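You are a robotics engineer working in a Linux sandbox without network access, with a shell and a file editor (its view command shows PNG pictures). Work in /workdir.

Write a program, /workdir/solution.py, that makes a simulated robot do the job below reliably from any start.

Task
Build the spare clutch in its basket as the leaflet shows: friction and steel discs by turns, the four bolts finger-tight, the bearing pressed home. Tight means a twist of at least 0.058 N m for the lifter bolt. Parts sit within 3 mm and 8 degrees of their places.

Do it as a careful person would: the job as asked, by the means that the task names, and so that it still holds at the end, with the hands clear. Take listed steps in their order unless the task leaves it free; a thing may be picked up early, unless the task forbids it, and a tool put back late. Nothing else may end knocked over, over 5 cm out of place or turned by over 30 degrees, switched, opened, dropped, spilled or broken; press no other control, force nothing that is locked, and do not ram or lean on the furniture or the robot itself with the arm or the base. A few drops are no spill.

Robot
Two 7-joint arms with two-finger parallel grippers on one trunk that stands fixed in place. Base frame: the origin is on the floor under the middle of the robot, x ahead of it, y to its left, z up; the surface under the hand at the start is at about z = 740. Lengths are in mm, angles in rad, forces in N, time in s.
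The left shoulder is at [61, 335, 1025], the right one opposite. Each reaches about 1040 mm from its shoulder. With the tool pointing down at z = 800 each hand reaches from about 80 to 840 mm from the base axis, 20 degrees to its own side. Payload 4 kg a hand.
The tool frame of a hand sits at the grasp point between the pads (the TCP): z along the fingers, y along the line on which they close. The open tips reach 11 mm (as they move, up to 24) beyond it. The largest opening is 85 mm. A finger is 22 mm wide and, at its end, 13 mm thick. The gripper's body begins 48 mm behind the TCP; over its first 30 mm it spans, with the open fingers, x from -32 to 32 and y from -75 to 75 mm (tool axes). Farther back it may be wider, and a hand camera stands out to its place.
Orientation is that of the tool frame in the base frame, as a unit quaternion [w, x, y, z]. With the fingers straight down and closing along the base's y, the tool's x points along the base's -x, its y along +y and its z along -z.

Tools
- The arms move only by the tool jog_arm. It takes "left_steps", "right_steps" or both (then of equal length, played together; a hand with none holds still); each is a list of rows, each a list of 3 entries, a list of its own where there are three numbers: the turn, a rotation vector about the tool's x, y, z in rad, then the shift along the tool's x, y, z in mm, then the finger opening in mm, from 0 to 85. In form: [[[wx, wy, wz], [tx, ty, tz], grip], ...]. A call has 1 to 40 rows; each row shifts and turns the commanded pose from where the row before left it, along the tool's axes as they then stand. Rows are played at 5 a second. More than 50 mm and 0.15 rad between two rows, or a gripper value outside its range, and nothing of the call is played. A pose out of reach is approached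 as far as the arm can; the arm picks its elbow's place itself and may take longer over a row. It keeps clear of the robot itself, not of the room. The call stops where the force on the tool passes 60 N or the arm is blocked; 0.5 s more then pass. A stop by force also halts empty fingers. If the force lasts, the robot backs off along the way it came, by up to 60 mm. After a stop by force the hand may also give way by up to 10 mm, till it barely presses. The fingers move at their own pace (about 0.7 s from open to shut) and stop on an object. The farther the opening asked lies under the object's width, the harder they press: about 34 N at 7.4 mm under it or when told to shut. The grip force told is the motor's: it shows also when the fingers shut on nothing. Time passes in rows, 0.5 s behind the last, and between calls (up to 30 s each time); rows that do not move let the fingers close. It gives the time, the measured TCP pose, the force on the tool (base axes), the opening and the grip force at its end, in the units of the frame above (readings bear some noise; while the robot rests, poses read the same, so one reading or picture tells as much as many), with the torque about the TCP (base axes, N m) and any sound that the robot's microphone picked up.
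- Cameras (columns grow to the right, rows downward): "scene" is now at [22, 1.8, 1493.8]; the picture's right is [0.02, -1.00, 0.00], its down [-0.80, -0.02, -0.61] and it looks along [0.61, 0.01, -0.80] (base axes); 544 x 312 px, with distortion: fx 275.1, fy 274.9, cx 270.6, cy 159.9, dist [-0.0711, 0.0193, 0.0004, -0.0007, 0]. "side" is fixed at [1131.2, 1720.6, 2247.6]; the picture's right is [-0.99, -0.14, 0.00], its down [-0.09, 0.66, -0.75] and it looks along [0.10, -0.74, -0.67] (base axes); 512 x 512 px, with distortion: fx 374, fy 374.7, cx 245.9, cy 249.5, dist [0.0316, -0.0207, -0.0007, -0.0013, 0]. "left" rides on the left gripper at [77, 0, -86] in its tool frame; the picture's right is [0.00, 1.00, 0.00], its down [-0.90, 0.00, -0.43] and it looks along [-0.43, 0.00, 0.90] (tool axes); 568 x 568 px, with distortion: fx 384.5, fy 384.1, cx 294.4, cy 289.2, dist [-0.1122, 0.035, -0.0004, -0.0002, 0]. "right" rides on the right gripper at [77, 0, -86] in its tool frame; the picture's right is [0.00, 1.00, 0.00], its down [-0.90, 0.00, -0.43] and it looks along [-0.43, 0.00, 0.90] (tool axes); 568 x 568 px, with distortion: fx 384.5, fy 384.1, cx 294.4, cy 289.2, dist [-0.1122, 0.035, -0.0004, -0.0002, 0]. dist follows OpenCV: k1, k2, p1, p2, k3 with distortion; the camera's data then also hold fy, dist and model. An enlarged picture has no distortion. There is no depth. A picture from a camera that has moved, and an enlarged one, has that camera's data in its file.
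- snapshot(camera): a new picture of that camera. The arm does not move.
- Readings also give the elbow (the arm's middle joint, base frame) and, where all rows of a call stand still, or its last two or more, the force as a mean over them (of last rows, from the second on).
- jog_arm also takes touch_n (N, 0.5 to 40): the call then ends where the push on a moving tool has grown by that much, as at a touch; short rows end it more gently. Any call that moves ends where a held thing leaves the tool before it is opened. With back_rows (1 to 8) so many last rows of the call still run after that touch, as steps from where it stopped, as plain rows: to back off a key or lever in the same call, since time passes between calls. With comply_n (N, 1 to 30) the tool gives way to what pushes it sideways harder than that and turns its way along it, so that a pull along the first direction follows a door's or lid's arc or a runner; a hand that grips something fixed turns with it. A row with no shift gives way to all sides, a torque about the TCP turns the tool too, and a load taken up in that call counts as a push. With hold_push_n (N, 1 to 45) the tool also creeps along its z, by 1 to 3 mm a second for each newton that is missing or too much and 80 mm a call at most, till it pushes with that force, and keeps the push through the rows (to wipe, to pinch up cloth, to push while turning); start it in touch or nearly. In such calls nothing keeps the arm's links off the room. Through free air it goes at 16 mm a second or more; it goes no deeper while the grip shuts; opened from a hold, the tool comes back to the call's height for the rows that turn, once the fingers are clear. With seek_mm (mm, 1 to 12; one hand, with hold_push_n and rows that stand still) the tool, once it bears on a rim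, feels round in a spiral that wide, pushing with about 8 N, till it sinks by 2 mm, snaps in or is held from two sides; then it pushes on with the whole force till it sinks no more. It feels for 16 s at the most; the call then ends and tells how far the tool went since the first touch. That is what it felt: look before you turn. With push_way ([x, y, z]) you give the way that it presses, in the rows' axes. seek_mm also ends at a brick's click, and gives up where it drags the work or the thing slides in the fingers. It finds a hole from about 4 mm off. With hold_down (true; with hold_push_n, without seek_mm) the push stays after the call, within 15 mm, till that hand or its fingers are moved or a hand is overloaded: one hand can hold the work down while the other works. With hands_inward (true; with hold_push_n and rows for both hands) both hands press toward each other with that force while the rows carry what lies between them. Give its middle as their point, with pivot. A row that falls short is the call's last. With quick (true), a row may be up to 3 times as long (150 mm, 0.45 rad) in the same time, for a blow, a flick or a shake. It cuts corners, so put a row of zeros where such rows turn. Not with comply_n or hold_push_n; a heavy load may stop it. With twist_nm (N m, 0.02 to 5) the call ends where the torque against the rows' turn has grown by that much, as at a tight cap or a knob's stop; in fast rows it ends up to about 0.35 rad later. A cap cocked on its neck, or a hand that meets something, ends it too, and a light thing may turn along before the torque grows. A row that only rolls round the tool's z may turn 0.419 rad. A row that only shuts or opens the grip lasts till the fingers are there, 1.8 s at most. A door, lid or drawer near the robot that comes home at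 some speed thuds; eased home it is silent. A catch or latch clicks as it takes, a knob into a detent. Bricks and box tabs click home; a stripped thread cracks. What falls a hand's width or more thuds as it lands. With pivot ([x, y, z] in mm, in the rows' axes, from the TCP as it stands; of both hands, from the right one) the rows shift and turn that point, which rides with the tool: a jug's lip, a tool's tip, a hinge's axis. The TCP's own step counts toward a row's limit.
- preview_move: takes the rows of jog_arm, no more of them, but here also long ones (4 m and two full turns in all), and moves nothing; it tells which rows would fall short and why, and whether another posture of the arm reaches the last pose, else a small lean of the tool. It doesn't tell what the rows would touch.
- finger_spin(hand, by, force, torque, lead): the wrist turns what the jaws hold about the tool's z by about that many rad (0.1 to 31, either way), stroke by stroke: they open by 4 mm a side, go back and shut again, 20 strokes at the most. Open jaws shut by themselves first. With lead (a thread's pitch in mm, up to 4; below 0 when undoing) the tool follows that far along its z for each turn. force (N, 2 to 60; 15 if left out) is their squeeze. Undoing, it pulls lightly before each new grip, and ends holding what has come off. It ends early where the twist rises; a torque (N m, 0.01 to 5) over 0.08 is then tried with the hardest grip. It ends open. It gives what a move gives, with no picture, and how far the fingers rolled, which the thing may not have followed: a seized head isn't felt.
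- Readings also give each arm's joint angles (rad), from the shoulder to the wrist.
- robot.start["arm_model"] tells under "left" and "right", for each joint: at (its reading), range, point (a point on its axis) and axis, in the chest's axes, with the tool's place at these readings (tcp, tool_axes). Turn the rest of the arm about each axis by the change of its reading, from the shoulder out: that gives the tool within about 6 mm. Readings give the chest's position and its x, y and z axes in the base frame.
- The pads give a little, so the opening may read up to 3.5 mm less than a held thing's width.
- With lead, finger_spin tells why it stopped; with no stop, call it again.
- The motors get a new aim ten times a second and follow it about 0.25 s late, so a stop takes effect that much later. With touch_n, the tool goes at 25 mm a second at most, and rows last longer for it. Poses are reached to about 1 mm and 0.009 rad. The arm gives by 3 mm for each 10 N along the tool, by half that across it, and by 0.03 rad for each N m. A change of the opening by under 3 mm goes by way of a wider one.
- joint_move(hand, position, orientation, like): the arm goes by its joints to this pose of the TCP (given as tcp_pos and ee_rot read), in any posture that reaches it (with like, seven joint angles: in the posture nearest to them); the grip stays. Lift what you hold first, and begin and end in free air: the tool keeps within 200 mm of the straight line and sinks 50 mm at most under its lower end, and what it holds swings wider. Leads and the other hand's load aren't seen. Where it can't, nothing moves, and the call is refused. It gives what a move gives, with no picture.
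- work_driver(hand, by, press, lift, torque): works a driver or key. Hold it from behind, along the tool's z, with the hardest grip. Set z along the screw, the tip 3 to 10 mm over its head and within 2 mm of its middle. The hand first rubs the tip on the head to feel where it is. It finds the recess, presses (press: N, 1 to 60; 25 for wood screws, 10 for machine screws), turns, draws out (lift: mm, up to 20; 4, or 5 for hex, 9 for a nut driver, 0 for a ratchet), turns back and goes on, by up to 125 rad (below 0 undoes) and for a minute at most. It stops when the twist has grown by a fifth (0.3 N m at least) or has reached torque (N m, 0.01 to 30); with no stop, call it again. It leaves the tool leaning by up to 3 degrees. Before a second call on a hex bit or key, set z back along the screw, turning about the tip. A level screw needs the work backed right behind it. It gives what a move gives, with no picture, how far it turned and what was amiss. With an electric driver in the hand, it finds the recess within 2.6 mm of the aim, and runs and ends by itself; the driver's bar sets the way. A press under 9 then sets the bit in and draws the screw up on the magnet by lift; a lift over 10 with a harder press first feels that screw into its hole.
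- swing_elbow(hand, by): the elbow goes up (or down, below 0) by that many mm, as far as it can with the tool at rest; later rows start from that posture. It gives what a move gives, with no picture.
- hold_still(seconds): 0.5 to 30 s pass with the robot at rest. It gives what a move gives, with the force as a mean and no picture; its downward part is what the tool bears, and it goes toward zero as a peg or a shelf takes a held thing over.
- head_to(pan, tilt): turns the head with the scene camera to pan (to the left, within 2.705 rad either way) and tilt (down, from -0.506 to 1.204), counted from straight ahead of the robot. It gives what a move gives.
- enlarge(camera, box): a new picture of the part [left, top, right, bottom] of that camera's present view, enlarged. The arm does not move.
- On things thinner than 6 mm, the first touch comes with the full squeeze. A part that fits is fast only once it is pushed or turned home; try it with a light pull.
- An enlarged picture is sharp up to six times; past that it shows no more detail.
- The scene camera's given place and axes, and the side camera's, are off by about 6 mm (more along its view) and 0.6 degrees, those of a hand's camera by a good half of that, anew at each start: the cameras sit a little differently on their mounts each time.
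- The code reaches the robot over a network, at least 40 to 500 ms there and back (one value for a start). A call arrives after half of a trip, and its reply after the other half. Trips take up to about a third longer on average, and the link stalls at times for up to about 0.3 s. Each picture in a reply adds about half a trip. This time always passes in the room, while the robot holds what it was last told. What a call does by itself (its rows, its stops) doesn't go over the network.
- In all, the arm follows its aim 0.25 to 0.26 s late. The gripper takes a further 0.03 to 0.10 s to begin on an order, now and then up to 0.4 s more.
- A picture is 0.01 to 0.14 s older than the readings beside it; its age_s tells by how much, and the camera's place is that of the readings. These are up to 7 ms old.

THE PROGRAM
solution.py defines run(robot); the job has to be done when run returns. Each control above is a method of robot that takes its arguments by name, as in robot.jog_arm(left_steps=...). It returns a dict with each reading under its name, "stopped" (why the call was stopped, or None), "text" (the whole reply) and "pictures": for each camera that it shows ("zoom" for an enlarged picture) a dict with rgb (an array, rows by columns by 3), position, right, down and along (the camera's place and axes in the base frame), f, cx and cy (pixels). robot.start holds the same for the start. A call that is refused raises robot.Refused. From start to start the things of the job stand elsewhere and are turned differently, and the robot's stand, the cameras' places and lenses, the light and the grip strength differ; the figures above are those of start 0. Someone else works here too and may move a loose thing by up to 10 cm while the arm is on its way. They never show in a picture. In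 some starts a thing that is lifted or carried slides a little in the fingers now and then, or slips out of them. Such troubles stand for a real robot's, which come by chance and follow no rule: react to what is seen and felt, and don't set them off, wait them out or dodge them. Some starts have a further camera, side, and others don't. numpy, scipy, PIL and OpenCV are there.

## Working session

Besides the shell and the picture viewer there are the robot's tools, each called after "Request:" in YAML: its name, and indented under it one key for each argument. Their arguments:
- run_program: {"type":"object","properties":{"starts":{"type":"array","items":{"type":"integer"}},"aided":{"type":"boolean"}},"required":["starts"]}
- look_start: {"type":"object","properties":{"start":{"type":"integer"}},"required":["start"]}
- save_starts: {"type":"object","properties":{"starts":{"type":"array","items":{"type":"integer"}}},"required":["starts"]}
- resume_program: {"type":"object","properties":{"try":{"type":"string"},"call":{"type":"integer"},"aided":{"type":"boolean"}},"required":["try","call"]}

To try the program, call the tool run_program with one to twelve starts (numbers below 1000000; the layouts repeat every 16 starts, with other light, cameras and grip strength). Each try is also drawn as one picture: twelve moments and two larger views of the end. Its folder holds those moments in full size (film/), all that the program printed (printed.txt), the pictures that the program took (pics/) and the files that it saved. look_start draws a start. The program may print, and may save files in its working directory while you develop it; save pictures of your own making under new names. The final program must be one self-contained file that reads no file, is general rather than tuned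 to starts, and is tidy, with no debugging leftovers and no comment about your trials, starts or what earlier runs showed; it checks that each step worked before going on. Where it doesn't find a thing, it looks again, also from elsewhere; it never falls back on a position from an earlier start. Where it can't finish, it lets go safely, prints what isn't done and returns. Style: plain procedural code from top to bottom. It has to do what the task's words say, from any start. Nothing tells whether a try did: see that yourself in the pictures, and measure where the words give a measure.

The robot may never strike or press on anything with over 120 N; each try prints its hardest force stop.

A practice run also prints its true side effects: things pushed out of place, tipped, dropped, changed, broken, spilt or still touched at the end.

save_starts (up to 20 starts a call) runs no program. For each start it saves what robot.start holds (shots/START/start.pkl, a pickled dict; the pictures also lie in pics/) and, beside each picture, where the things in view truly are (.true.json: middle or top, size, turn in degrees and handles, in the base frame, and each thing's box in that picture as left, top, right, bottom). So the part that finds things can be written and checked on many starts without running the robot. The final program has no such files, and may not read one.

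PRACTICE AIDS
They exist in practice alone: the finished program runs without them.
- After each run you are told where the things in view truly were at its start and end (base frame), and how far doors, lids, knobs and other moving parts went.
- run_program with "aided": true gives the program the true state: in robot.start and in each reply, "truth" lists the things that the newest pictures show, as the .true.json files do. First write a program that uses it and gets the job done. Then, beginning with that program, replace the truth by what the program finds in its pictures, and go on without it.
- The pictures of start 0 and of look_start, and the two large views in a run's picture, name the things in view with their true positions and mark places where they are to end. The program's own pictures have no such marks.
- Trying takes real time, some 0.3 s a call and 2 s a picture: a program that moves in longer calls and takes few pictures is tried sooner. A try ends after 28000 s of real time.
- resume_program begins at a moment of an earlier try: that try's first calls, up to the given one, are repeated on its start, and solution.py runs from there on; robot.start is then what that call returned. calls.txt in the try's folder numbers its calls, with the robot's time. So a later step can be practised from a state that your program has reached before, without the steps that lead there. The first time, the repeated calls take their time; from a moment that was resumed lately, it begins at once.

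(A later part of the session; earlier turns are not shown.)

```bash
cd /workdir; cat src/60_grasp.py
```

```text
# ---------------------------------------------------------------- taking and setting

ASIDES = np.vstack([[0, 0], [0, 0], circle(0.9, corners=4), circle(1.7, corners=4, first=45)])


def turns_of(part):
    """The turns about its axis with which the part fits its seat."""
    return np.array([turn('z', yaw) for yaw in range(0, 360, 15 if part is BOLT else part['period'])])


def alike_poses(part, pose):
    """All the poses in which the part would look as it does in this one.

    A round part that leans, and a bolt, which rolls as it is squeezed, count as turned so that their y is level.
    """
    if part['period'] in (15, 60) and 15 < lean(pose) < 165:
        pose = pose @ turn('z', np.degrees(np.arctan2(pose[2, 1], pose[2, 0])))
    ends = [pose, pose @ shift(z=part['shape']['height']) @ DOWN][:1 + ('two_ended' in part)]
    return np.array([end @ turn('z', yaw) for end in ends for yaw in range(0, 360, part['period'])])


def seating_efforts(hand, part, grip, tools, around):
    """What the tool poses that seat the part cost, where letting go from lower down is worth more."""
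    tools = np.vstack([lifted(tools, part['drop']), lifted(tools, max(part['drop'] - 14, 0))])
    high, low = efforts(hand, tools, hand_balls(grip['release']), around, 55).reshape(2, -1)
    return np.minimum(high + 10, low) + 100 * barred(hand, tools[:len(low)])


def choose_grip(thing, grips, seat=None):
    """The hand, the one of the grips and the tool's pose on the part that suit the thing as it lies, and its seat."""
    part, least, choice = thing['part'], np.inf, None
    first, poses = hand_for(thing['pose'][:3, 3]), alike_poses(part, thing['pose'])
    for hand in sorted(HANDS, key=lambda hand: hand != first):
        around = obstacles(hand, but=thing)
        for grip in sorted(grips, key=lambda grip: grip['cost']):
            cost = grip['cost'] + 30 * (hand != first)
            if cost > least:
                break
            tools = poses @ grip['tool']
            tools = tools[np.abs(tools[:, 2, 1]) < 0.6]
            if not len(tools) or lean(thing['pose']) > grip['steepest']:
                continue
            taking = efforts(hand, tools, np.vstack([hand_balls(grip['opening']), hand_balls(grip['width'])]), around, 55)
            taking += np.minimum(0.3 * np.hypot(*(tools - tool_pose(hand))[:, :2, 3].T), 5)
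            taking += 80 * np.maximum(np.abs(tools[:, 2, 1]) - 0.2, 0) + 100 * barred(hand, tools)
            if seat is not None and cost + taking.min() < least:
                cost += seating_efforts(hand, part, grip, seat @ turns_of(part) @ grip['tool'], around).min()
            if cost + taking.min() < least:
                least, choice = cost + taking.min(), (hand, grip, inverse(thing['pose']) @ tools[taking.argmin()])
    if not choice:
        raise NoGrip(f'no hand can get at the {part["name"]}')
    return choice


def open_to(hand, opening):
    if state['grip'][hand] != opening:
        jog(hand, opening=opening)


def shut_on(hand, grip):
    """Shuts the fingers by stages, so that they meet the part slowly."""
    stages = [grip['width'] + 5, grip['width'] + 1.5, grip['width'] - 2.5, 0]
    call('jog_arm', **{hand + '_steps': [[[0, 0, 0], [0, 0, 0], float(opening)] for opening in stages]})
    state['grip'][hand], state['release'] = 0, grip['opening']


def hover(hand, thing, grip, hold, frame=0):
    """Brings the open hand over the thing and takes a picture of it, at least frame in radius."""
    travel(hand, lifted(thing['pose'] @ hold, 45))
    open_to(hand, grip['opening'])
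    return picture_of(hand, middle_of(thing['part'], thing['pose']), max(thing['part']['shape']['radius'] + 14, frame))


def size_up(thing, grips, seat):
    """Hovers over the thing and measures it until the hand stands ready for the grip that suits it best."""
    part = thing['part']
    hand, grip, hold = choose_grip(thing, grips, seat)
    for _ in range(3):
        views, planned = thing['views'] + [hover(hand, thing, grip, hold)], thing['pose'] @ hold
        pose, support = best_turn(part, thing['pose'], views, UPRIGHT if lean(thing['pose']) < 1 else FREE, 3)
        if support < 0.36:
            raise Trouble(f'the {part["name"]} is not where it was')
        thing['pose'], hovering = pose, hand
        hand, grip, hold = choose_grip(thing, grips, seat)
        change = inverse(planned) @ pose @ hold
        if hand == hovering and np.linalg.norm(change[:3, 3]) < 25 and np.linalg.norm(rotation_vector(change)) < 0.7:
            open_to(hand, grip['opening'])
            return hand, grip, hold
    raise Trouble(f'the {part["name"]} looks different each time')


def close_in(hand, goal):
    """Lowers the fingers straight down to the goal, feeling their way; near the table, till they touch it."""
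    settle(hand, placed(goal, np.r_[goal[:2, 3], max(state['aim'][hand][2, 3], goal[2, 3] + 15)]))
    if jog(hand, lifted(goal, 5), pace=4.5, touch_n=6):
        raise Trouble('the fingers have met something')
    if lowest(goal, hand_balls(opening_of(hand))) < 1.6:
        jog(hand, lifted(goal, -3), pace=1, touch_n=3)
    elif jog(hand, goal, pace=1.5, touch_n=4):
        rise(hand, 0.4)
    elif apart(tool_pose(hand), goal) > 0.7:
        settle(hand, goal)


def pick(thing, grips, seat=None):
    """Takes hold of the thing by one of the grips, so that it can be set in the seat.  Returns the hand."""
    hand, grip, hold = size_up(thing, grips, seat)
    close_in(hand, thing['pose'] @ hold)
    shut_on(hand, grip)
    width = opening_of(hand)
    if width < 2 or seat is not None and abs(width - grip['width']) > 3:
        state['barred'][hand].append(tool_pose(hand))
        raise Trouble(f'the fingers hold {width:.0f} mm instead of {grip["width"]:.0f} mm')
    x, _, z = (inverse(tool_pose(hand)) @ thing['pose'] @ hold)[:3, 3]
    forget(thing)
    state['held'][hand] = {'part': thing['part'], 'grip': grip, 'in hand': shift(x, 0, z) @ inverse(grip['tool'])}
    return hand


def holding(hand):
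    return hand in state['held'] and opening_of(hand) > 2


def put_aside(hand):
    """Lays the held part on a free place of the table, near the robot and as nearly upright as can be."""
    held, around = state['held'][hand], obstacles(hand)
    part, handy = held['part'], shift(450, 120 if hand == 'left' else -200)
    room = ring(range(0, int(part['shape']['radius']) + 30, 8), [8], 16)
    spots = np.array([state['bench'] @ shift(x, y) for x in range(-70, 200, 30) for y in range(-450, 451, 30)])
    spots = spots[clearances(spots, np.c_[room, np.full(len(room), 6)], around).min(1) > 0]
    poses = [spot @ lie @ turn('z', yaw) for spot in sorted(spots, key=lambda spot: apart(spot, handy))[:20:4]
             for yaw in range(0, 360, 30) for lie in part['lies'][::2] + part.get('props', [])]
    if not poses:
        raise Trouble(f'there is no room for the {part["name"]}')
    tools = lifted(np.array(poses), 10) @ inverse(held['in hand'])
    costs = efforts(hand, tools, hand_balls(state['release']), around, 55)
    costs += [0.3 * (lean(pose) + 180 - lean(tool)) + pose[2, 3] for pose, tool in zip(poses, tools)]
    travel_to_best(hand, tools, costs)
    lay_down(hand)


def lay_down(hand):
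    """Lowers the hand until it or what it holds touches something, and lets go."""
    height = state['aim'][hand][2, 3] - state['bench'][2, 3]
    jog(hand, lifted(state['aim'][hand], -height), pace=3, touch_n=4)
    let_go(hand, state['release'])


def check_hold(hand, view):
    """Finds how the held part sits between the fingers by now.

    One view hardly tells how far off a small part is, so such a part is taken to have slid straight down, if that fits.
    """
    held = state['held'][hand]
    part, (down_x, _, down_z) = held['part'], -view['tool'][2, :3]
    pads = shift(z=tip_reach(opening_of(hand)) - 3) @ turn('y', np.degrees(np.arctan2(down_x, down_z)))

    def fitted(spread, start=0, doubt=0.0, spin=0):
        def in_hand(move):
            return pads @ screw(move) @ inverse(pads) @ held['in hand'] @ turn('z', spin)

        def in_camera(move, view):
            return inverse(camera_of(view)) @ view['tool'] @ in_hand(move)

        move, support = fit_edges(part['shape'], [view], in_camera, np.array(spread), np.geomspace(2.5, 0.35, 7), start)
        return in_hand(move) @ turn('z', -spin), support[0] - doubt

    fits = [fitted((0.8, 0.7, 1.5, 0.02, 0.03, 0.03), spin=spin) for spin in ((0, 20, 40) if part is BOLT else (0,))]
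    wider = [(3, 0.58, 0.08)] if part['shape']['radius'] > 20 else [(0.7, 0.58, 0.14), (3, 0.4, 0.14)]
    for aside, enough, doubt in wider:
        if best_of(fits)[1] < enough:
            fits += [fitted((aside, 0.7, 5, 0.07, 0.2, 0.1), np.array([x * aside, 0, z, 0, tilt, 0]), doubt)
                     for x in (-1.3, 0, 1.3) for z in (-3, 1, 5) for tilt in (-0.2, 0, 0.2)]
    in_hand, support = best_of(fits)
    if support < 0.33 or opening_of(hand) < held['grip']['width'] - 4:
        raise Trouble(f'the {part["name"]} has slipped')
    held['in hand'] = in_hand


def upright(pose, level):
    return shift(*pose[:2, 3], level) @ turn('z', heading(pose))


def follow(base, view):
    """Measures again where the base lies and how it is turned; all that is on the shaft goes with it."""
    if base['part'] is BASKET:
        return
    spread = 0.7, 0.7, 0.3, 0.002, 0.002, 0.06
    pose, support = refine(base['part'], base['pose'], [view], spread, 2)
    if support < 0.42 and base['part'] is not PLATE:
        turned, better = best_turn(base['part'], base['pose'], [view], spread, 12)
        if better > max(support + 0.12, 0.45):
            pose, support = turned, better
    if support > 0.3:
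        move_clutch(upright(pose, base['pose'][2, 3]) @ inverse(base['pose']))


def move_clutch(change):
    for thing in state['built'][1:]:
        thing['pose'] = change @ thing['pose']


def line_up(hand, base, offset):
    """Brings the held part over its seat and measures both.  Returns the tool's pose that would seat it."""
    held = state['held'][hand]
    part, radius = held['part'], held['part']['shape']['radius']
    goal = base['pose'] @ offset @ inverse(held['in hand'])
    for _ in range(3):
        travel(hand, goal)
        middle = middle_of(part, tool_pose(hand) @ held['in hand'])
        view = picture_of(hand, middle - [0, 0, 8 * (radius < 20)], max(radius + 18, 52))
        check_hold(hand, view)
        if radius < 40:
            hide(view, moved(view['tool'] @ held['in hand'], hull_of(part, 1)))
            follow(base, view)
        planned, goal = goal, base['pose'] @ offset @ inverse(held['in hand'])
        if np.abs(goal - planned)[:3, 3].max() < 5 and np.linalg.norm(rotation_vector(inverse(planned) @ goal)) < 0.1:
            return goal
    raise Trouble(f'the {part["name"]} does not keep still in the fingers')


def set_down(hand, base, offset):
    """Lowers the held part into its seat, which lies at this offset from the base, and lets go of it there."""
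    held, around = state['held'][hand], obstacles(hand)
    part, grip = held['part'], held['grip']
    offsets, balls = offset @ turns_of(part), hand_balls(grip['release'])
    costs = seating_efforts(hand, part, grip, base['pose'] @ offsets @ grip['tool'], around)
    offset = offsets[travel_to_best(hand, base['pose'] @ offsets @ inverse(held['in hand']), costs)]
    entry = part['entry'] - (inverse(state['bench']) @ base['pose'] @ offset)[2, 3]
    for attempt, aside in enumerate(ASIDES):
        goal = shift(*aside) @ line_up(hand, base, offset)
        heights = np.arange(0, part['drop'] + 0.1, 0.25)
        free = clearances(np.array([lifted(goal, height) for height in heights]), balls, around).min(1) > 0.7
        early = max(heights[free.argmax()] if free.any() else part['drop'], min(entry - 6, part['drop'] - 14))
        settle(hand, lifted(goal, max(entry, early) + 5))
        touched = jog(hand, lifted(goal, early if early else -2.5), pace=1.5, touch_n=5)
        if not holding(hand):
            raise Trouble(f'the {part["name"]} has slipped')
        if touched and tool_pose(hand)[2, 3] - goal[2, 3] > part['drop'] + 2 and attempt % 2 == 0:
            bear_down(hand, 8, 3, seek_mm=3)
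        proud = tool_pose(hand)[2, 3] - goal[2, 3]
        if proud < part['drop'] + 2:
            if touched and early:
                rise(hand, max(early - proud, 0.8))
            let_go(hand, grip['release'])
            return
    raise Trouble(f'the {part["name"]} does not go into its seat')


def let_go(hand, opening):
    state['held'].pop(hand, None)
    jog(hand, opening=opening)


def recover():
    """After trouble: lays down what the hand at work still holds, and leaves its fingers open."""
    hand = state['active']
    if hand in state['held']:
        call('hold_still', seconds=1)
    try:
        if holding(hand):
            put_aside(hand)
    except Trouble as trouble:
        print(f'Letting go here: {trouble}.')
        if holding(hand):
            lay_down(hand)
    if state['grip'][hand] == 0:
        let_go(hand, state['release'])
```

```bash
cd /workdir; cat src/70_job.py
```

```text
# ---------------------------------------------------------------- the job

SEATED = 1.5, 1.5, 2, 0.04, 0.04, 0.06
DISCS = (FRICTION, 43), (STEEL, 46), (FRICTION, 47.6), (STEEL, 50.5), (FRICTION, 52)
STEPS = ('basket found', 'four-post plate set', 'discs stacked', 'clutch centre set', 'springs set',
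         'lifter plate set', 'bolts set', 'bolts tight', 'bearing pressed home')


def in_seat(part, pose, seat):
    error = inverse(seat) @ pose
    turned = abs(wrapped(heading(error), part['period'])) if part['period'] in (45, 90) else 0
    return apart(pose, seat) < part['play'] and -3 < error[2, 3] < 2.5 and lean(error) < part['lean'] and turned < 5


def seated(part, base, offset):
    """The part, if one of two close views shows it in its seat."""
    views, radius = [], part['shape']['radius']
    for slant in (25, 18):
        point = middle_of(part, base['pose'] @ offset)
        views.append(look(state['active'], point, max(radius + 20, 56), 175 + radius / 2, views, slant))
        follow(base, views[-1])
        seat = base['pose'] @ offset
        pose, support = best_turn(part, seat, views[-1:], SEATED, 5 if part is BOLT else 1)
        if support > part['sure'] and shows(part, pose, views) and in_seat(part, pose, seat):
            return dict(part=part, pose=pose, views=views[-1:])
    return None


def install(part, base, offset):
    """Fetches a part and sets it at this offset from the base, again and again until it sits there."""
    tried, thing, state['barred'] = [], None, {hand: [] for hand in HANDS}
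    for attempt in range(14):
        thing, seat = thing or find(part, tried), base['pose'] @ offset
        if in_seat(part, thing['pose'], seat):
            state['built'].append(dict(part=part, pose=upright(thing['pose'], seat[2, 3])))
            return state['built'][-1]
        try:
            try:
                bolt = bolt_against(thing) if part is LIFTER and attempt < 3 else None
                if bolt:
                    put_aside(pick(bolt, BOLT['grips']))
                else:
                    set_down(pick(thing, part['grips'], seat), base, offset)
            except NoGrip:
                put_aside(pick(thing, part['makeshifts']))
        except Trouble as trouble:
            print(f'Trying again: {trouble}.')
            recover()
        state['last'], thing = np.r_[tool_pose(state['active'])[:2, 3], state['bench'][2, 3] + 10], None
        if apart(shift(*state['last']), state['bench']) < 140:
            thing = seated(part, base, offset) or astray_on_clutch(part)
        if not thing:
            survey(state['last'], 380)
    raise Trouble(f'the {part["name"]} could not be put in')


def tighten(bolt, lifter):
    """Spins a bolt down in its hole with the fingers until the twist tells that it is tight.  Returns the turn."""
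    hole = min((shift(x, y, -2.7) for x, y in POSTS), key=lambda hole: apart(bolt['pose'], lifter['pose'] @ hole))

    def measure(view, spread):
        follow(lifter, view)
        home = lifter['pose'] @ hole
        start = placed(bolt['pose'], np.r_[home[:2, 3], bolt['pose'][2, 3]])
        pose, support = best_turn(BOLT, start, [view], spread)
        proud = pose[2, 3] - home[2, 3]
        bolt['pose'] = shift(*home[:2, 3], home[2, 3] + np.clip(proud, 0, 7)) @ turn('z', heading(pose))
        return proud if support > 0.35 else np.inf

    for _ in range(4):
        try:
            hand, grip, hold = choose_grip(bolt, BOLT['grips'][:1])
            measure(hover(hand, bolt, grip, hold, 55), (1, 1, 0.5, 0.04, 0.04, 0.2))
            hand, grip, hold = choose_grip(bolt, BOLT['grips'][:1])
            travel(hand, lifted(bolt['pose'] @ hold, 30))
            close_in(hand, bolt['pose'] @ hold)
        except Trouble as trouble:
            print(f'Trying again: {trouble}.')
            continue
        rolled, tight = 0, False
        while not tight and rolled < 45:
            reply = call('finger_spin', hand=hand, by=min(31, 46 - rolled), lead=1.0, torque=0.12)
            slipping = re.search(r'slip, at about ([0-9.]+)', reply['stopped'] or '')
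            tight = float(slipping[1]) > 0.07 if slipping else 'twist' in (reply['stopped'] or '')
            rolled += max(float(reply['fingers rolled']), 3 * (not tight))
        state['aim'][hand], state['grip'][hand] = tool_pose(hand), opening_of(hand)
        bolt['pose'] = upright(bolt['pose'], max(bolt['pose'][2, 3] - rolled / 6.3, (lifter['pose'] @ hole)[2, 3]))
        open_to(hand, 20)
        rise(hand, 50)
        proud = measure(picture_of(hand, middle_of(BOLT, bolt['pose']), 55), (0.4, 0.4, 2, 0.01, 0.01, 0.2))
        if tight and proud < 1.8:
            return rolled
    raise Trouble('a bolt does not come tight')


def true_up(lifter):
    """Turns the clutch back to the leaflet's angle, if tightening has turned it on its shaft."""
    for _ in range(3):
        if abs(wrapped(heading(inverse(state['bench']) @ lifter['pose']), 90)) < 3.5:
            return
        hand, grip, hold = choose_grip(lifter, LIFTER['grips'][:1])
        follow(lifter, hover(hand, lifter, grip, hold))
        close_in(hand, lifter['pose'] @ hold)
        shut_on(hand, grip)
        astray = wrapped(heading(inverse(state['bench']) @ lifter['pose']), 90)
        back = lifter['pose'] @ turn('z', -astray) @ inverse(lifter['pose'])
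        jog(hand, back @ state['aim'][hand], twist_nm=1.0)
        move_clutch(back)
        let_go(hand, grip['release'])
        rise(hand, 50)
        follow(lifter, picture_of(hand, middle_of(LIFTER, lifter['pose']), 55))
    print('The clutch may stand a little turned on its shaft.')


def press_home(bearing, lifter):
    """Presses the bearing into the lifter plate with the shut fingertips until it sits on the pocket's floor."""
    press = grips((0, 0, 0), [shift(z=8)], (0,))[0]
    for force in (30, 38, 45):
        bearing['pose'] = lifter['pose'] @ shift(z=3)
        hand, _, hold = choose_grip(bearing, [press])
        follow(lifter, hover(hand, bearing, press, hold, 55))
        close_in(hand, lifted(bearing['pose'] @ hold, 3))
        bear_down(hand, force, 10)
        proud = tool_pose(hand)[2, 3] - (bearing['pose'] @ hold)[2, 3]
        rise(hand, 30)
        open_to(hand, 50)
        if proud < 1.2 and seated(BEARING, lifter, shift(z=3)):
            return
    raise Trouble('the bearing does not go home')


def begin(robot):
    start = robot.start
    chest = shift(*start['chest position'])
    chest[:3, :3] = Rotation.from_matrix(np.transpose(start['chest axes'])).as_matrix()
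    state.update(robot=robot, now=dict(start), model=start['arm_model'], chest=chest, whole=start['pictures'],
                 mount={}, held={}, things=[], hints=[], active='right', release=40, done=0,
                 bias={hand: np.zeros(3) for hand in HANDS}, barred={hand: [] for hand in HANDS})
    state['aim'] = {hand: tool_pose(hand) for hand in HANDS}
    state['grip'] = {hand: opening_of(hand) for hand in HANDS}


def assemble():
    basket = locate_basket()
    for hand in HANDS:
        calibrate(hand)
        for point in tiles(hand, 240):
            survey(point, 380)
    state['done'] = 1
    plate = install(PLATE, basket, shift(z=38))
    state['done'] = 2
    for disc, level in DISCS:
        install(disc, basket, shift(z=level))
    state['done'] = 3
    follow(plate, look('right', middle_of(PLATE, plate['pose']), 60, 190))
    centre = install(CENTRE, plate, shift(z=6))
    core = dict(part=CORE, pose=centre['pose'])
    state['built'].append(core)
    state['done'] = 4
    for x, y in POSTS:
        install(SPRING, core, shift(x, y, 3.5))
    state['done'] = 5
    lifter = install(LIFTER, core, shift(z=30.7))
    state['done'] = 6
    bolts = [install(BOLT, lifter, shift(x, y, 1.7)) for x, y in POSTS]
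    state['done'] = 7
    for _ in range(4):
        if max(tighten(bolts[number], lifter) for number in (0, 2, 1, 3)) < 0.6:
            break
    true_up(lifter)
    state['done'] = 8
    press_home(install(BEARING, lifter, shift(z=5)), lifter)
    state['done'] = 9


def run(robot):
    begin(robot)
    try:
        assemble()
        print('The clutch is built.')
    except (Trouble, robot.Refused) as trouble:
        print(f'Stopped: {trouble}. Not done: {", ".join(STEPS[state["done"]:])}.')
    try:
        if 'bench' in state:
            recover()
            park(state['active'])
    except (Trouble, robot.Refused) as trouble:
        print(f'The hand is not back at rest: {trouble}.')
```

```bash
cd /workdir; cat tools/build.sh tools/ed.py tools/devtail.py; echo ------; cat tools/bolttail.py; echo -----; cat tools/droptail.py; echo ----; cat tools/replay.py; echo; cat out/t14.py; ls runs | tail -30
```

```text
#!/bin/sh
cd /workdir; cat src/[1-8]*.py "$@" > solution.py; python -m py_compile solution.py
def sub(f,*pairs):
    s=open(f).read()
    for a,b in pairs:
        assert s.count(a)==1,(f,s.count(a),a)
        s=s.replace(a,b)
    open(f,'w').write(s)
def fn(f,name,new):
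    """replace top-level function"""
    import re
    s=open(f).read()
    m=re.search(r'^def %s\(.*?(?=^\S|\Z)'%name,s,re.S|re.M); assert m,name
    body=m.group(0); tail=body[len(body.rstrip('\n')):]
    s=s[:m.start()]+(new.strip('\n')+tail if new.strip() else '')+s[m.end():]
    open(f,'w').write(s)

# ================= development only
import pickle as _pk, time as _tm, traceback as _tb, io as _io, base64 as _b64, zlib as _zl, builtins as _bi
np.set_printoptions(precision=2,suppress=True,linewidth=200)
_LOG=open('log.txt','w'); _N=[0,0]; TRUTH={}; RESUME=None
_KINDS=dict(BASKET=BASKET,PLATE=PLATE,FRICTION=FRICTION,STEEL=STEEL,CENTRE=CENTRE,CORE=CORE,SPRING=SPRING,LIFTER=LIFTER,BOLT=BOLT,BEARING=BEARING)
def kind(part): return next((k for k,v in _KINDS.items() if v is part),'?')
def log(*a): _bi.print(*a,file=_LOG,flush=True)
_PN=[0]
def print(*a):
    log('PRINT',*a); _PN[0]+=1
    if _PN[0]<6 or str(a[0]).startswith(('Stopped','The clutch','The hand')): _bi.print('%.0f'%state['now']['time_s'],*a)
def ps(P): return '(%.1f %.1f %.1f h%.1f l%.1f)'%(*P[:3,3],heading(P) if P[2,2]>0 else heading(P@DOWN),lean(P))
def pt(P): return '(%.1f %.1f %.1f h%.0f l%.1f)'%(*P[:3,3],heading(P@DOWN),180-lean(P))
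_TN=dict(PLATE='four-post',FRICTION='friction',STEEL='steel',CENTRE='centre',CORE='centre',SPRING='spring',LIFTER='lifter plate',BOLT='bolt',BEARING='bearing',BASKET='basket')
def tr(part,pose):
    c=[t for t in TRUTH.get('last') or [] if _TN[kind(part)] in t['name']]
    if not c: return ''
    m=middle_of(part,pose); t=min(c,key=lambda t:np.linalg.norm(m-t['centre']))
    return 'T[%s z%s y%s t%s]'%(np.round(m-t['centre'],1)[:2],t['foot_top_z'],t['yaw'],t['tilt'])
_call=call
def call(control,**a):
    _N[0]+=1
    try: r=_call(control,**a)
    except Exception as e:
        log('  ',_N[0],control,'EXC',e); raise
    h=a.get('hand') or a.get('camera') or ('left' if 'left_steps' in a else 'right')
    if h in HANDS and control!='enlarge':
        e=''
        if control=='joint_move': e=' e%s'%(np.array(r[h+'_tcp_pos'])-a['position']).round(1)+(' DQ%.2f'%np.abs(angles_of(h)-a['like']).max() if np.abs(angles_of(h)-a['like']).max()>0.1 else '')
        log('    %d %.0f %s %s %s w%.1f/%.0f F%s%s %s %s %s'%(_N[0],r['time_s'],{'jog_arm':'jog','joint_move':'jm'}.get(control,control),h[0],pt(tool_pose(h)),r[h+'_grip_width'],r[h+'_grasp_force'],np.array(r[h+'_force']).round(0).astype(int),e,('STOP '+r['stopped'][:130].split(';')[0]) if r['stopped'] else '',('HEARD %s'%r['heard']) if r.get('heard') else '',('rolled %s/%s M%s'%(r.get('fingers rolled'),r.get('strokes'),r[h+'_moment'])) if control=='finger_spin' else ''))
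        if 'hold_push_n' in a or (control=='finger_spin' and r['stopped']): log('    EXTRA',{k:v for k,v in r.items() if k not in state['robot'].start and k not in('text','pictures','truth')},r['stopped'])
    T=r.get('truth')
    if T: TRUTH['last']=T['things'] if isinstance(T,dict) else T
    if 'pictures' in r and r['pictures']: TRUTH['pic']=r['pictures']
    return r
class _P(_pk.Pickler):
    def persistent_id(s,o):
        if isinstance(o,dict):
            if 'image' in o and 'lens' in o: return 'view'
            for k,v in _KINDS.items():
                if v is o: return k
        if o is state.get('robot'): return 'view'
class _U(_pk.Unpickler):
    def persistent_load(s,k): return _KINDS.get(k)
def dumps(o):
    b=_io.BytesIO(); _P(b,4).dump(o); return b.getvalue()
def loads(b): return _U(_io.BytesIO(b)).load()
def small_state():
    s={k:v for k,v in state.items() if k not in('now','whole')}
    s['now']={k:v for k,v in state['now'].items() if k not in('pictures','truth','text','arm_model')}
    s['whole']={h:dict(state['whole'][h],rgb=np.zeros(state['whole'][h]['rgb'].shape[:2]+(0,))) for h in HANDS}
    return s
_picture_of=picture_of
def picture_of(hand,point,radius):
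    v=_picture_of(hand,point,radius); _N[1]+=1; v['n']=_N[1]
    p=dict(TRUTH['pic']['zoom']); rgb=p.pop('rgb'); cv2.imwrite('v%03d.png'%_N[1],rgb[:,:,::-1],[cv2.IMWRITE_PNG_COMPRESSION,1])
    open('v%03d.pkl'%_N[1],'wb').write(dumps(dict(pic=p,hand=hand,tool=v['tool'],opening=v['opening'],point=point,radius=radius,truth=TRUTH.get('last'),state=small_state(),by=[f.name for f in _tb.extract_stack() if f.name not in('w','picture_of')][-3:])))
    log('    %d pic v%03d'%(_N[0],_N[1])); return v
_DEPTH=[0]; _RET=[]; _POS=[0]; _QUIET=[0]
def _wrap(name,before=None,after=None,top=False,quiet=False):
    f=globals().get(name)
    if f is None: return
    def w(*a,**k):
        outer=top and _DEPTH[0]==0
        if outer:
            _POS[0]+=1
            if _POS[0]<=len(_RET): return _RET[_POS[0]-1]
            if name not in('survey','look','follow','locate_basket'):
                open('ck%04d.pkl'%_N[0],'wb').write(dumps((small_state(),_RET,_N)))
                log('== call %d t%.0f cpu%.0f %s %s'%(_N[0],state['now']['time_s'],_tm.process_time(),name,kind(a[0]) if name=='install' else ''))
        if before and not _QUIET[0]: log('  '+name,before(*a,**k))
        _DEPTH[0]+=top; _QUIET[0]+=quiet
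        try: r=f(*a,**k)
        except Trouble as e:
            if not getattr(e,'seen',0): e.seen=1; log('  TROUBLE in',name,e)
            raise
        finally: _DEPTH[0]-=top; _QUIET[0]-=quiet
        if after and not _QUIET[0]: log('  '+name,'->',after(r,*a,**k))
        if outer: _RET.append(r)
        return r
    globals()[name]=w
def _g(grip): return 'w%.0f c%.1f'%(grip['width'],grip['cost'])
_wrap('calibrate',after=lambda r,h:(h,ps(state['bench']),state['mount'][h][:3,3],state['bias'][h]),top=True)
_wrap('solve_mount',after=lambda r,*a:'%s %.2f'%(ps(r[1]),r[2]))
_wrap('locate_basket',after=lambda r,*a:ps(r['pose']),top=True)
_wrap('survey',top=True)
_wrap('notice',quiet=True,after=lambda r,v,*a,**k:' '.join('%s%s%.2f'%(kind(t['part'])[:3],ps(t['pose']),t['merit']) for t in state['things'] if t['views'][0] is v)+' | %d'%len(state['things'])+' hints '+' '.join('%s(%.0f %.0f)%.2f'%(kind(t['part'])[:3],*t['pose'][:2,3],t['merit']) for t in state['hints'] if t['views'][0] is v))
_wrap('find',after=lambda r,p,*a,**k:'%s %s %s'%(kind(p),ps(r['pose']),tr(p,r['pose'])))
_wrap('closer',quiet=True,after=lambda r,p,*a,**k:'%s %s %.2f %s'%(kind(p),ps(r[0]),r[1],tr(p,r[0])))
_wrap('best_turn',quiet=True,after=lambda r,p,*a,**k:'%s %s %.2f %s'%(kind(p),ps(r[0]),r[1],tr(p,r[0])))
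_wrap('refine',after=lambda r,p,q,*a,**k:'%s %s from %s %.2f %s'%(kind(p),ps(r[0]),ps(q),r[1],tr(p,r[0])))
_wrap('likeness',after=lambda r,p,*a,**k:'%s %.2f'%(kind(p),r))
_wrap('choose_grip',after=lambda r,t,*a,**k:'%s %s %s'%(r[0],_g(r[1]),pt(t['pose']@r[2])))
_HS=[]
_fit_edges=fit_edges
def fit_edges(*a,**k):
    r=_fit_edges(*a,**k); _HS.append(r); del _HS[:-40]; return r
def _hb(h,v): _HS.clear(); return ps(v['tool']@state['held'][h]['in hand'])
def _ha(r,h,v):
    P=v['tool']@state['held'][h]['in hand']; return '%s %s %s'%(ps(P),' '.join('%s%.2f'%(np.r_[m[:3],np.degrees(m[3:6])].round(1),s[0]) for m,s in _HS[:2]+sorted(_HS[2:],key=lambda f:-f[1][0])[:1]),tr(state['held'][h]['part'],P))
_wrap('check_hold',before=_hb,after=_ha)
_wrap('pick',after=lambda r,*a,**k:r)
_wrap('set_down'); _wrap('line_up',after=lambda r,*a:pt(r))
_wrap('hunt',quiet=True,after=lambda r,p,*a,**k:'%s %s %.2f %s'%(kind(p),ps(r[0]),r[1],tr(p,r[0])) if r[0] is not None else None)
_wrap('put_aside',before=lambda h:h)
_wrap('seated',after=lambda r,p,b,o,*a,**k:('%s %s seat %s in=%s %s'%(kind(p),ps(r['pose']),ps(b['pose']@o),in_seat(p,r['pose'],b['pose']@o),tr(p,r['pose'])) if r else None))
for _n in ('install','tighten','true_up','press_home','final_check'): _wrap(_n,top=True)
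for _n in ('travel','recover','close_in','size_up'): _wrap(_n)
_wrap('look',top=True); _wrap('follow',top=True)
_begin=begin
def begin(robot):
    if RESUME is None: return _begin(robot)
    s,ret,n=loads(_zl.decompress(_b64.b64decode(RESUME)))
    state.update(s); state['robot']=robot; state['built']=[t for t in state['built'] if t['part'] is not CORE]
    state['now'].update({k:v for k,v in robot.start.items()}); _RET[:]=ret; _N[:]=n
_run=run
def run(robot):
    try: _run(robot)
    except Exception: log(_tb.format_exc()); _bi.print(_tb.format_exc()[-600:])
    log('END',state['now']['time_s'],state['now'].get('hardest press of base, trunk or arm so far'),'cpu',_tm.process_time())
------

# ================= bolt harness, development only
_RNG=[]; _DROP=[0]
def _rng():
    if not _RNG:
        seed=int(abs(state['robot'].start['left_tcp_pos'][0]*1000+state['robot'].start['right_tcp_pos'][1]*10)); _RNG.extend([np.random.default_rng(seed),seed%3==0]); log('SUBSET',_RNG[1])
    return _RNG[0]
_install=install
def install(part,base,offset):
    if part is FRICTION or part is STEEL: return None
    _DROP[0]=_rng().random()<dict(BOLT=0.3 if _RNG[1] else 1,SPRING=0.25,BEARING=0.5).get(kind(part),0); t0=state['now']['time_s']
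    try: r=_install(part,base,offset)
    except Trouble as e:
        log('RESULT',kind(part),'FAILED',e); raise
    log('RESULT',kind(part),'ok %.0f s'%(state['now']['time_s']-t0)); return r
_set_down=set_down
def set_down(hand,base,offset):
    if not _DROP[0]: return _set_down(hand,base,offset)
    _DROP[0]=0; R=_RNG[0]; held=state['held'][hand]; part=held['part']; offsets=offset@turns_of(part)
    tools=base['pose']@offsets@inverse(held['in hand']); goal=tools[seating_efforts(hand,part,held['grip'],tools,obstacles(hand)).argmin()]
    top=above_all(goal,load_balls(hand)); here=state['aim'][hand]; way=here[:3,3]-top[:3,3]; way[2]=0; u=R.random(); L=np.linalg.norm(way)
    if u<0.4 or L<130: mode='pick'; rise(hand,R.uniform(25,65))
    else: mode='mid'; travel(hand,shift(*way/L*R.uniform(105,L))@top)
    jog(hand,opening=opening_of(hand)+10); jog(hand,opening=0)
    log('DROP',kind(part),mode,pt(tool_pose(hand))); raise Trouble('dropped by the harness')
_tighten,_true_up,_press_home=tighten,true_up,press_home
def tighten(*a): return _tighten(*a) if _RNG[1] else 0
def true_up(*a): return _true_up(*a) if _RNG[1] else 0
def _mz(hand):
    return np.mean([call('hold_still',seconds=0.5)[hand+'_moment'][2] for _ in range(7)])
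def press_home(bearing,lifter):
    if not _RNG[1]: return
    _press_home(bearing,lifter)
    for k,bolt in enumerate([t for t in state['built'] if t['part'] is BOLT][:3]):
        hand,grip,hold=choose_grip(bolt,BOLT['grips'][:1]); v=hover(hand,bolt,grip,hold,55); follow(lifter,v)
        pose,_=best_turn(BOLT,bolt['pose'],[v],(0.5,0.5,0.5,0.01,0.01,0.2)); bolt['pose']=upright(pose,bolt['pose'][2,3])
        hand,grip,hold=choose_grip(bolt,BOLT['grips'][:1]); travel(hand,lifted(bolt['pose']@hold,30)); close_in(hand,bolt['pose']@hold)
        out=['zero %.3f'%_mz(hand),tr(BOLT,bolt['pose'])]; shut_on(hand,grip); way=1 if k==0 else -1
        for step in range(7):
            out.append('%.1f:%.3f'%(heading(tool_pose(hand)@DOWN),_mz(hand)))
            jog(hand,state['aim'][hand]@turn('z',way*2.5))
        let_go(hand,20); rise(hand,50); picture_of(hand,middle_of(BOLT,bolt['pose']),55)
        log('TWIST','tighter' if way>0 else 'looser',*out,tr(BOLT,bolt['pose']))
-----

# ================= drop harness, development only
_RNG=[None]; _DROP=[0]
def _dropping(part):
    if _RNG[0] is None:
        seed=int(abs(state['robot'].start['left_tcp_pos'][0]*1000+state['robot'].start['right_tcp_pos'][1]*10)); _RNG[0]=np.random.default_rng(seed); _RNG.append(seed%3); log('SUBSET',_RNG[1],seed//3%2)
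    if _RNG[1:] and len(_RNG)==2:
        _RNG.append(0)
        if _RNG[0].random()<0.35:
            log('SLANT GRIPS')
            for g in BOLT['grips']:
                if lean(g['tool'])<120: g['cost']+=30
    early=kind(part) in('PLATE','FRICTION','STEEL','CENTRE')
    return not early or _RNG[1]>0 and _RNG[0].random()<0.8
_install=install
def install(part,base,offset):
    _DROP[0]=_dropping(part); t0=state['now']['time_s']
    try: r=_install(part,base,offset)
    except Trouble as e:
        log('RESULT',kind(part),'FAILED',e)
        if kind(part) not in('SPRING','BOLT'): raise
        return dict(part=part,pose=base['pose']@offset)
    log('RESULT',kind(part),'ok %.0f s'%(state['now']['time_s']-t0)); return r
_set_down=set_down
def set_down(hand,base,offset):
    if not _DROP[0]: return _set_down(hand,base,offset)
    _DROP[0]=0; R=_RNG[0]; held=state['held'][hand]; part=held['part']; offsets=offset@turns_of(part)
    tools=base['pose']@offsets@inverse(held['in hand']); goal=tools[seating_efforts(hand,part,held['grip'],tools,obstacles(hand)).argmin()]
    top=above_all(goal,load_balls(hand)); here=state['aim'][hand]; way=here[:3,3]-top[:3,3]; way[2]=0; u=R.random()
    if u<0.12: mode='pick'; rise(hand,R.uniform(25,65))
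    elif u<0.27: mode='mid'; travel(hand,shift(*way*R.uniform(0.3,0.7))@top)
    elif u<0.72: d=R.uniform(3,70); mode='near%.0f'%d; travel(hand,shift(*way/np.linalg.norm(way)*d)@top)
    else: mode='hover'; travel(hand,goal)
    jog(hand,opening=opening_of(hand)+10); jog(hand,opening=0)
    log('DROP',kind(part),mode,pt(tool_pose(hand))); raise Trouble('dropped by the harness')
_astray=astray_on_clutch
def astray_on_clutch(part):
    keep=[]; _h=globals()['hunt']
    def spy(p,views,*a): keep.append(views); return _h(p,views,*a)
    globals()['hunt']=spy
    try: r=_astray(part)
    finally: globals()['hunt']=_h
    c=[t for t in TRUTH.get('last') or [] if _TN[kind(part)] in t['name'] and np.hypot(*(np.array(t['centre'][:2])-state['bench'][:2,3]))<100]
    for b in state['built']:
        if b['part'] is part and c: c.remove(min(c,key=lambda t:np.linalg.norm(middle_of(part,b['pose'])-t['centre'])))
    good=bool(r and c and min(np.linalg.norm(middle_of(part,r['pose'])-t['centre']) for t in c)<6) or not(r or c)
    log('ASTRAY',kind(part),'OK' if good else 'MISS' if not r else 'WRONG',[v['n'] for v in keep[0]],ps(r['pose']) if r else None,[(np.round(t['centre']-state['bench'][:3,3]).tolist(),t['tilt']) for t in c])
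    if good or not c: return r if good else None
    t=c[0]; ws=[w for w in part['tumbles'] if min(abs(lean(w)-t['tilt']),abs(lean(w)-180+t['tilt']))<12]
    if not ws: return None
    pose,s=closer(part,keep[0],[shift(*t['centre'])@shift(z=z)@w for w in ws for z in (-2,2)],3,2,FREE)
    return dict(part=part,pose=pose,views=keep[0]) if np.linalg.norm(middle_of(part,pose)-t['centre'])<6 else None
def tighten(*a): return 0
def true_up(*a): pass
def press_home(*a): pass
----
"""offline replays from a saved view's state"""
import sys,pickle,numpy as np; sys.path.insert(0,'/workdir/tools'); import dbg
m=dbg.load(); S=m.state
class Robot:
    class Refused(Exception): pass
    def __init__(s): s.r=S['now']; s.r['stopped']=None; s.w=0; s.verbose=True
    def put(s,h,P,q): s.r[h+'_tcp_pos']=P[:3,3].copy(); s.r[h+'_ee_rot']=np.roll(m.Rotation.from_matrix(P[:3,:3]).as_quat(),1); s.r[h+'_joint angles']=q; return s.r
    def joint_move(s,hand,position,orientation,like):
        P=m.shift(*position); P[:3,:3]=m.Rotation.from_quat(np.roll(orientation,-1)).as_matrix()
        q0=m.angles_of(hand); T,pl,_=m.arm_at(hand,np.linspace(q0,like,30)); p=T[:,:3,3]; d=p[-1]-p[0]; u=np.clip((p-p[0])@d/(d@d+1e-9),0,1)
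        if s.verbose: print('   jm',hand,dbg.ps(m,P),'dq',(like-q0).round(1),'q',np.round(like,1),'off %.0f sink %.0f'%(np.linalg.norm(p-p[0]-u[:,None]*d,axis=1).max(),min(p[0,2],p[-1,2])-p[:,2].min()))
        return s.put(hand,P,np.array(like))
    def jog_arm(s,left_steps=None,right_steps=None,**k):
        h='left' if left_steps else 'right'; P=m.lifted(m.tool_pose(h),0); P[:3,3]-=S['bias'][h]
        for w,t,g in left_steps or right_steps: P=P@m.screw([*t,*w])
        s.r[h+'_grip_width']=g if g>0 else s.w
        q,ok=m.postures(h,P)
        if s.verbose: print('   jog',h,dbg.ps(m,P),ok[0])
        return s.put(h,P,q[0])
    def hold_still(s,**k): return s.r
def at(run,n):
    v=dbg.V(m,run,n); S['robot']=Robot(); S.setdefault('barred',{h:[] for h in m.HANDS}); return v
def take(thing,grips,seat=None):
    h,g,hold=m.choose_grip(thing,grips,seat); R=S['robot']; P=thing['pose']@hold
    print('grip',h,'w%.0f c%.1f tau %.0f'%(g['width'],g['cost'],180-m.lean(g['tool'])),dbg.ps(m,P))
    R.put(h,P,m.postures(h,P)[0][0]); S['aim'][h]=P; R.w=R.r[h+'_grip_width']=g['width']; S['grip'][h]=0; S['release']=g['opening']; S['active']=h
    m.forget(thing); S['held'][h]={'part':thing['part'],'grip':g,'in hand':m.inverse(g['tool'])}
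    return h

import sys,collections; sys.path.insert(0,'/workdir/tools'); from replay import *
v=at('023_start88',87); S['held'].clear(); h='right'; R=S['robot']; R.r['right_grip_width']=18
P=m.lifted(m.tool_pose(h),-17); R.put(h,P,m.postures(h,P)[0][0]); S['aim'][h]=P
base=[t for t in S['built'] if t['part'] is m.LIFTER][0]
C=collections.Counter(); best=[]
def rc(hand,stops,balls):
    path=np.vstack([np.linspace(a,b,20) for a,b in zip(stops,stops[1:])]); tools,places,_=m.arm_at(hand,path)
    elbows,around=np.array([m.shift(*p) for p in places[:,3]]),m.airspace(hand)
    gaps=np.c_[m.clearances(tools,balls,around),m.clearances(elbows,np.array([[0,0,0,60]]),around)]
    d=gaps-np.minimum(gaps[[0,-1]].min(0)-2,5); C[tuple(np.flatnonzero(d.min(0)<=0).tolist())]+=1
    best.append((d.min(),np.unravel_index(d.argmin(),d.shape),np.round(stops,2),gaps[0].round(1))); return False
m.route_is_clear=rc
try: m.look(h,m.moved(base['pose'],[-19,19,12]),56,178,[],25)
except Exception as e: print('EXC',repr(e))
print(C); print(*max(best,key=lambda b:b[0]),sep='\n'); print([dbg.ps(m,p) for p in S['barred'][h]])
019_start41
019_start42
019_start43
019_start44
019_start45
021_start40
022_start52
022_start53
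022_start54
022_start55
022_start56
022_start57
022_start58
022_start59
022_start60
022_start61
022_start62
022_start63
023_start102
023_start64
023_start65
023_start66
023_start67
023_start70
023_start72
023_start74
023_start76
023_start78
023_start86
023_start88
```

```bash
cd /workdir; cat tools/fake.py; cat tools/lg.sh; cat out/tb.py
```

```text
"""kinematic dry run with truth for vision: python tools/fake.py STARTS"""
import sys,os,glob,json,pickle,time,traceback,numpy as np
sys.path.insert(0,'/workdir/tools'); import dbg
m=dbg.load(); S=m.state
BASK={0:(535,20),1:(585,70),2:(435,70),3:(485,20),4:(535,20),5:(535,70),6:(585,-30),7:(535,20),8:(635,70),9:(435,70),10:(335,70),11:(485,70),12:(535,-30),13:(535,70),14:(535,20),15:(485,70)}
NM={'four-post plate':m.PLATE,'friction disc':m.FRICTION,'plain steel disc':m.STEEL,'clutch centre':m.CENTRE,'lifter plate':m.LIFTER,'clutch spring':m.SPRING,'lifter bolt':m.BOLT}
def truth(n):
    al={}
    for f in glob.glob('/workdir/shots/%d/pics/*.true.json'%n):
        for t in json.load(open(f))['things']: al[t['name'],tuple(t['centre'])]=t
    for f in glob.glob('/workdir/runs/014_start%d/v0*.pkl'%n):
        for t in pickle.load(open(f,'rb'))['truth'] or []:
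            if not any(k[0]==t['name'] and np.linalg.norm(np.subtract(k[1],t['centre']))<5 for k in al): al[t['name'],tuple(t['centre'])]=t
    out=[]
    for t in al.values():
        p=m.BEARING if 'bearing' in t['name'] else NM.get(t['name'])
        if p is None: continue
        sl=np.eye(4)
        if t['tilt']>3 and p in (m.FRICTION,m.STEEL): sl=m.turn('y',t['tilt']*(1 if t['centre'][0]>BASK[n][0]+(150 if p is m.FRICTION else -20) else -1))
        out.append(dict(part=p,pose=m.shift(*t['centre'])@sl@m.turn('z',t['yaw'])@m.shift(z=-p['shape']['height']/2),merit=1,level=740))
    if not any(t['part'] is m.BEARING for t in out): out.append(dict(part=m.BEARING,pose=m.shift(*json.load(open('/workdir/out/bear.json')).get(str(n),[[BASK[n][0]+330,BASK[n][1]-330]])[0],740),merit=1,level=740))
    return out
class Robot:
    class Refused(Exception): pass
    def __init__(s,n):
        s.start=pickle.load(open('/workdir/shots/%d/start.pkl'%n,'rb')); s.r={k:v for k,v in s.start.items()}; s.r['stopped']=None; s.n=0; s.big=0
    def put(s,h,P,q): s.r[h+'_tcp_pos']=P[:3,3].copy(); s.r[h+'_ee_rot']=np.roll(m.Rotation.from_matrix(P[:3,:3]).as_quat(),1); s.r[h+'_joint angles']=q; s.n+=1; return s.r
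    def joint_move(s,hand,position,orientation,like):
        P=m.shift(*position); P[:3,:3]=m.Rotation.from_quat(np.roll(orientation,-1)).as_matrix(); s.r['stopped']=None
        return s.put(hand,P,like)
    def jog_arm(s,left_steps=None,right_steps=None,**k):
        h='left' if left_steps else 'right'; P=m.tool_pose(h); s.r['stopped']=None
        if k.get('hold_push_n',0)>20: P=m.lifted(P,-3)
        for w,t,g in left_steps or right_steps:
            assert np.linalg.norm(t)<=50 and np.linalg.norm(w)<=0.15
            P=P@m.screw([*t,*w])
        s.r[h+'_grip_width']=g if g>0 else s.w if S['grip'][h] or h in S['held'] else 0
        q,ok=m.postures(h,P)
        if ok[0]<0: print('   JOG out of reach',h,P[:3,3])
        return s.put(h,P,q[0])
    def hold_still(s,**k): return s.r
    def finger_spin(s,hand,**k): s.r.update({'fingers rolled':30,'stopped':'the twist',hand+'_grip_width':16}); return s.r
def main(n):
    r=Robot(n); T=truth(n); bench=m.shift(*BASK[n],740)
    print('=====',n,len(T),'things')
    m.best_matches=lambda *a,**k:[(2,bench)]; m.solve_mount=lambda *a:(np.eye(4),bench,1)
    m.picture_of=lambda h,p,rad:dict(hand=h,tool=m.tool_pose(h),told=m.tool_pose(h)@m.EYE,point=p)
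    def notice(view,point,reach):
        for t in T:
            if np.abs(t['pose'][:2,3]-point[:2]).max()<reach:
                t['views']=[view]
                if not any(t is o for o in S['things']): S['things'].append(t)
    m.notice=notice
    m.closer=lambda part,views,poses,*a:(min((t for t in T if t['part'] is part),key=lambda t:m.apart(t['pose'],poses[0]))['pose'],1)
    m.astray_on_clutch=m.bolt_against=lambda *a:None; m.shows=lambda *a:True
    m.check_hold=m.follow=m.hide=lambda *a,**k:None; m.best_turn=m.refine=lambda part,pose,*a,**k:(pose,1); m.likeness=lambda p,*a:0 if p is m.FRICTION and S.get('cur') is m.STEEL else 1
    def size_up(*a,**k):
        c=O['size_up'](*a,**k); r.w=c[1]['width']; return c
    def put_aside(h):
        H=S['held'][h]; O['put_aside'](h); P=r.down@H['in hand']; P=m.lifted(P,740-m.moved(P,m.hull_of(H['part']))[:,2].min())
        T.append(dict(part=H['part'],pose=P,merit=1)); print('   put aside',H['part']['name'],P[:2,3].round(),'lean %.0f'%m.lean(P))
    m.put_aside=put_aside
    def lay_down(h): r.down=m.tool_pose(h); m.let_go(h,S['release'])
    m.lay_down=lay_down
    F=os.environ.get('F')
    if F:
        rng=np.random.default_rng(n)
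        for t in T:
            if t['part'] is m.BOLT or t['part'] is m.SPRING:
                L=[l for l in t['part']['lies'] if m.lean(l)>20]; ks=sorted({round(m.lean(l)) for l in L}); k=rng.choice(ks); L=[l for l in L if round(m.lean(l))==k]
                p=t['pose'][:2,3]
                if abs(p[1]-BASK[n][1]+385)<35: p=p+[0,60]
                t['pose']=m.shift(*p,740)@m.turn('z',rng.uniform(0,360))@L[rng.integers(len(L))]
    def pick(t,*a,**k):
        S['cur']=t['part']; h=O['pick'](t,*a,**k); T.remove(min((o for o in T if o['part'] is t['part']),key=lambda o:m.apart(o['pose'],t['pose']))) if 0 else T.pop(int(np.argmin([m.apart(o['pose'],t['pose'])+999*(o['part'] is not t['part']) for o in T])))
        g=S['held'][h]['grip']
        if g['cost']>4 or V: print('  ',t['part']['name'],t['pose'][:2,3].round(),h,'w%.0f cost %.1f'%(g['width'],g['cost']),'part lean %.0f tilt %.0f tau %.0f'%(m.lean(t['pose']),180-m.lean(m.tool_pose(h)),180-m.lean(g['tool'])))
        return h
    m.size_up,m.pick=size_up,pick
    def set_down(h,*a):
        O['set_down'](h,*a)
        if 180-m.lean(m.tool_pose(h))>30: print('      set with',dbg.ps(m,m.tool_pose(h)),'z',m.tool_pose(h)[:3,2].round(1),'q',m.angles_of(h).round(1),'cpu %.0f'%(time.time()-t))
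    m.set_down=set_down
    t=time.time()
    try: m.run(r)
    except Exception: print(traceback.format_exc()[-900:])
    print('calls',r.n,'cpu %.0f'%(time.time()-t))
O=dict(size_up=m.size_up,pick=m.pick,put_aside=m.put_aside,set_down=m.set_down); V=os.environ.get('V')
if __name__=='__main__':
    for n in sys.argv[1:]: main(int(n))
#!/bin/sh
# lg.sh run fromcall tocall
awk -v a=$2 -v b=$3 '{ if ($1 ~ /^[0-9]+$/) n=$1; if ($1=="==") n=$3+0.5; if (n>=a && n<=b) print }' /workdir/runs/$1/log.txt | grep -v "likeness" | sed 's/stopped in row/row/; s/the force on the tool changed by as much as was asked/touch/; s/ (left hand)//; s/ (right hand)//; s/^  *//' | cut -c1-${4:-190}
import sys; sys.path.insert(0,'/workdir/tools'); import dbg,glob
m=dbg.load(); run,name=sys.argv[1:3]; a=int(sys.argv[3]); last=None
for f in sorted(glob.glob('/workdir/runs/%s/v*.pkl'%run))[a:]:
    d=dbg.loads(m,f); T=[(tuple(round(x) for x in t['centre']),t['tilt']) for t in d['truth'] or [] if name in t['name']]
    T=sorted(T)
    if T!=last: print(f[-8:-4],T)
    last=T
```

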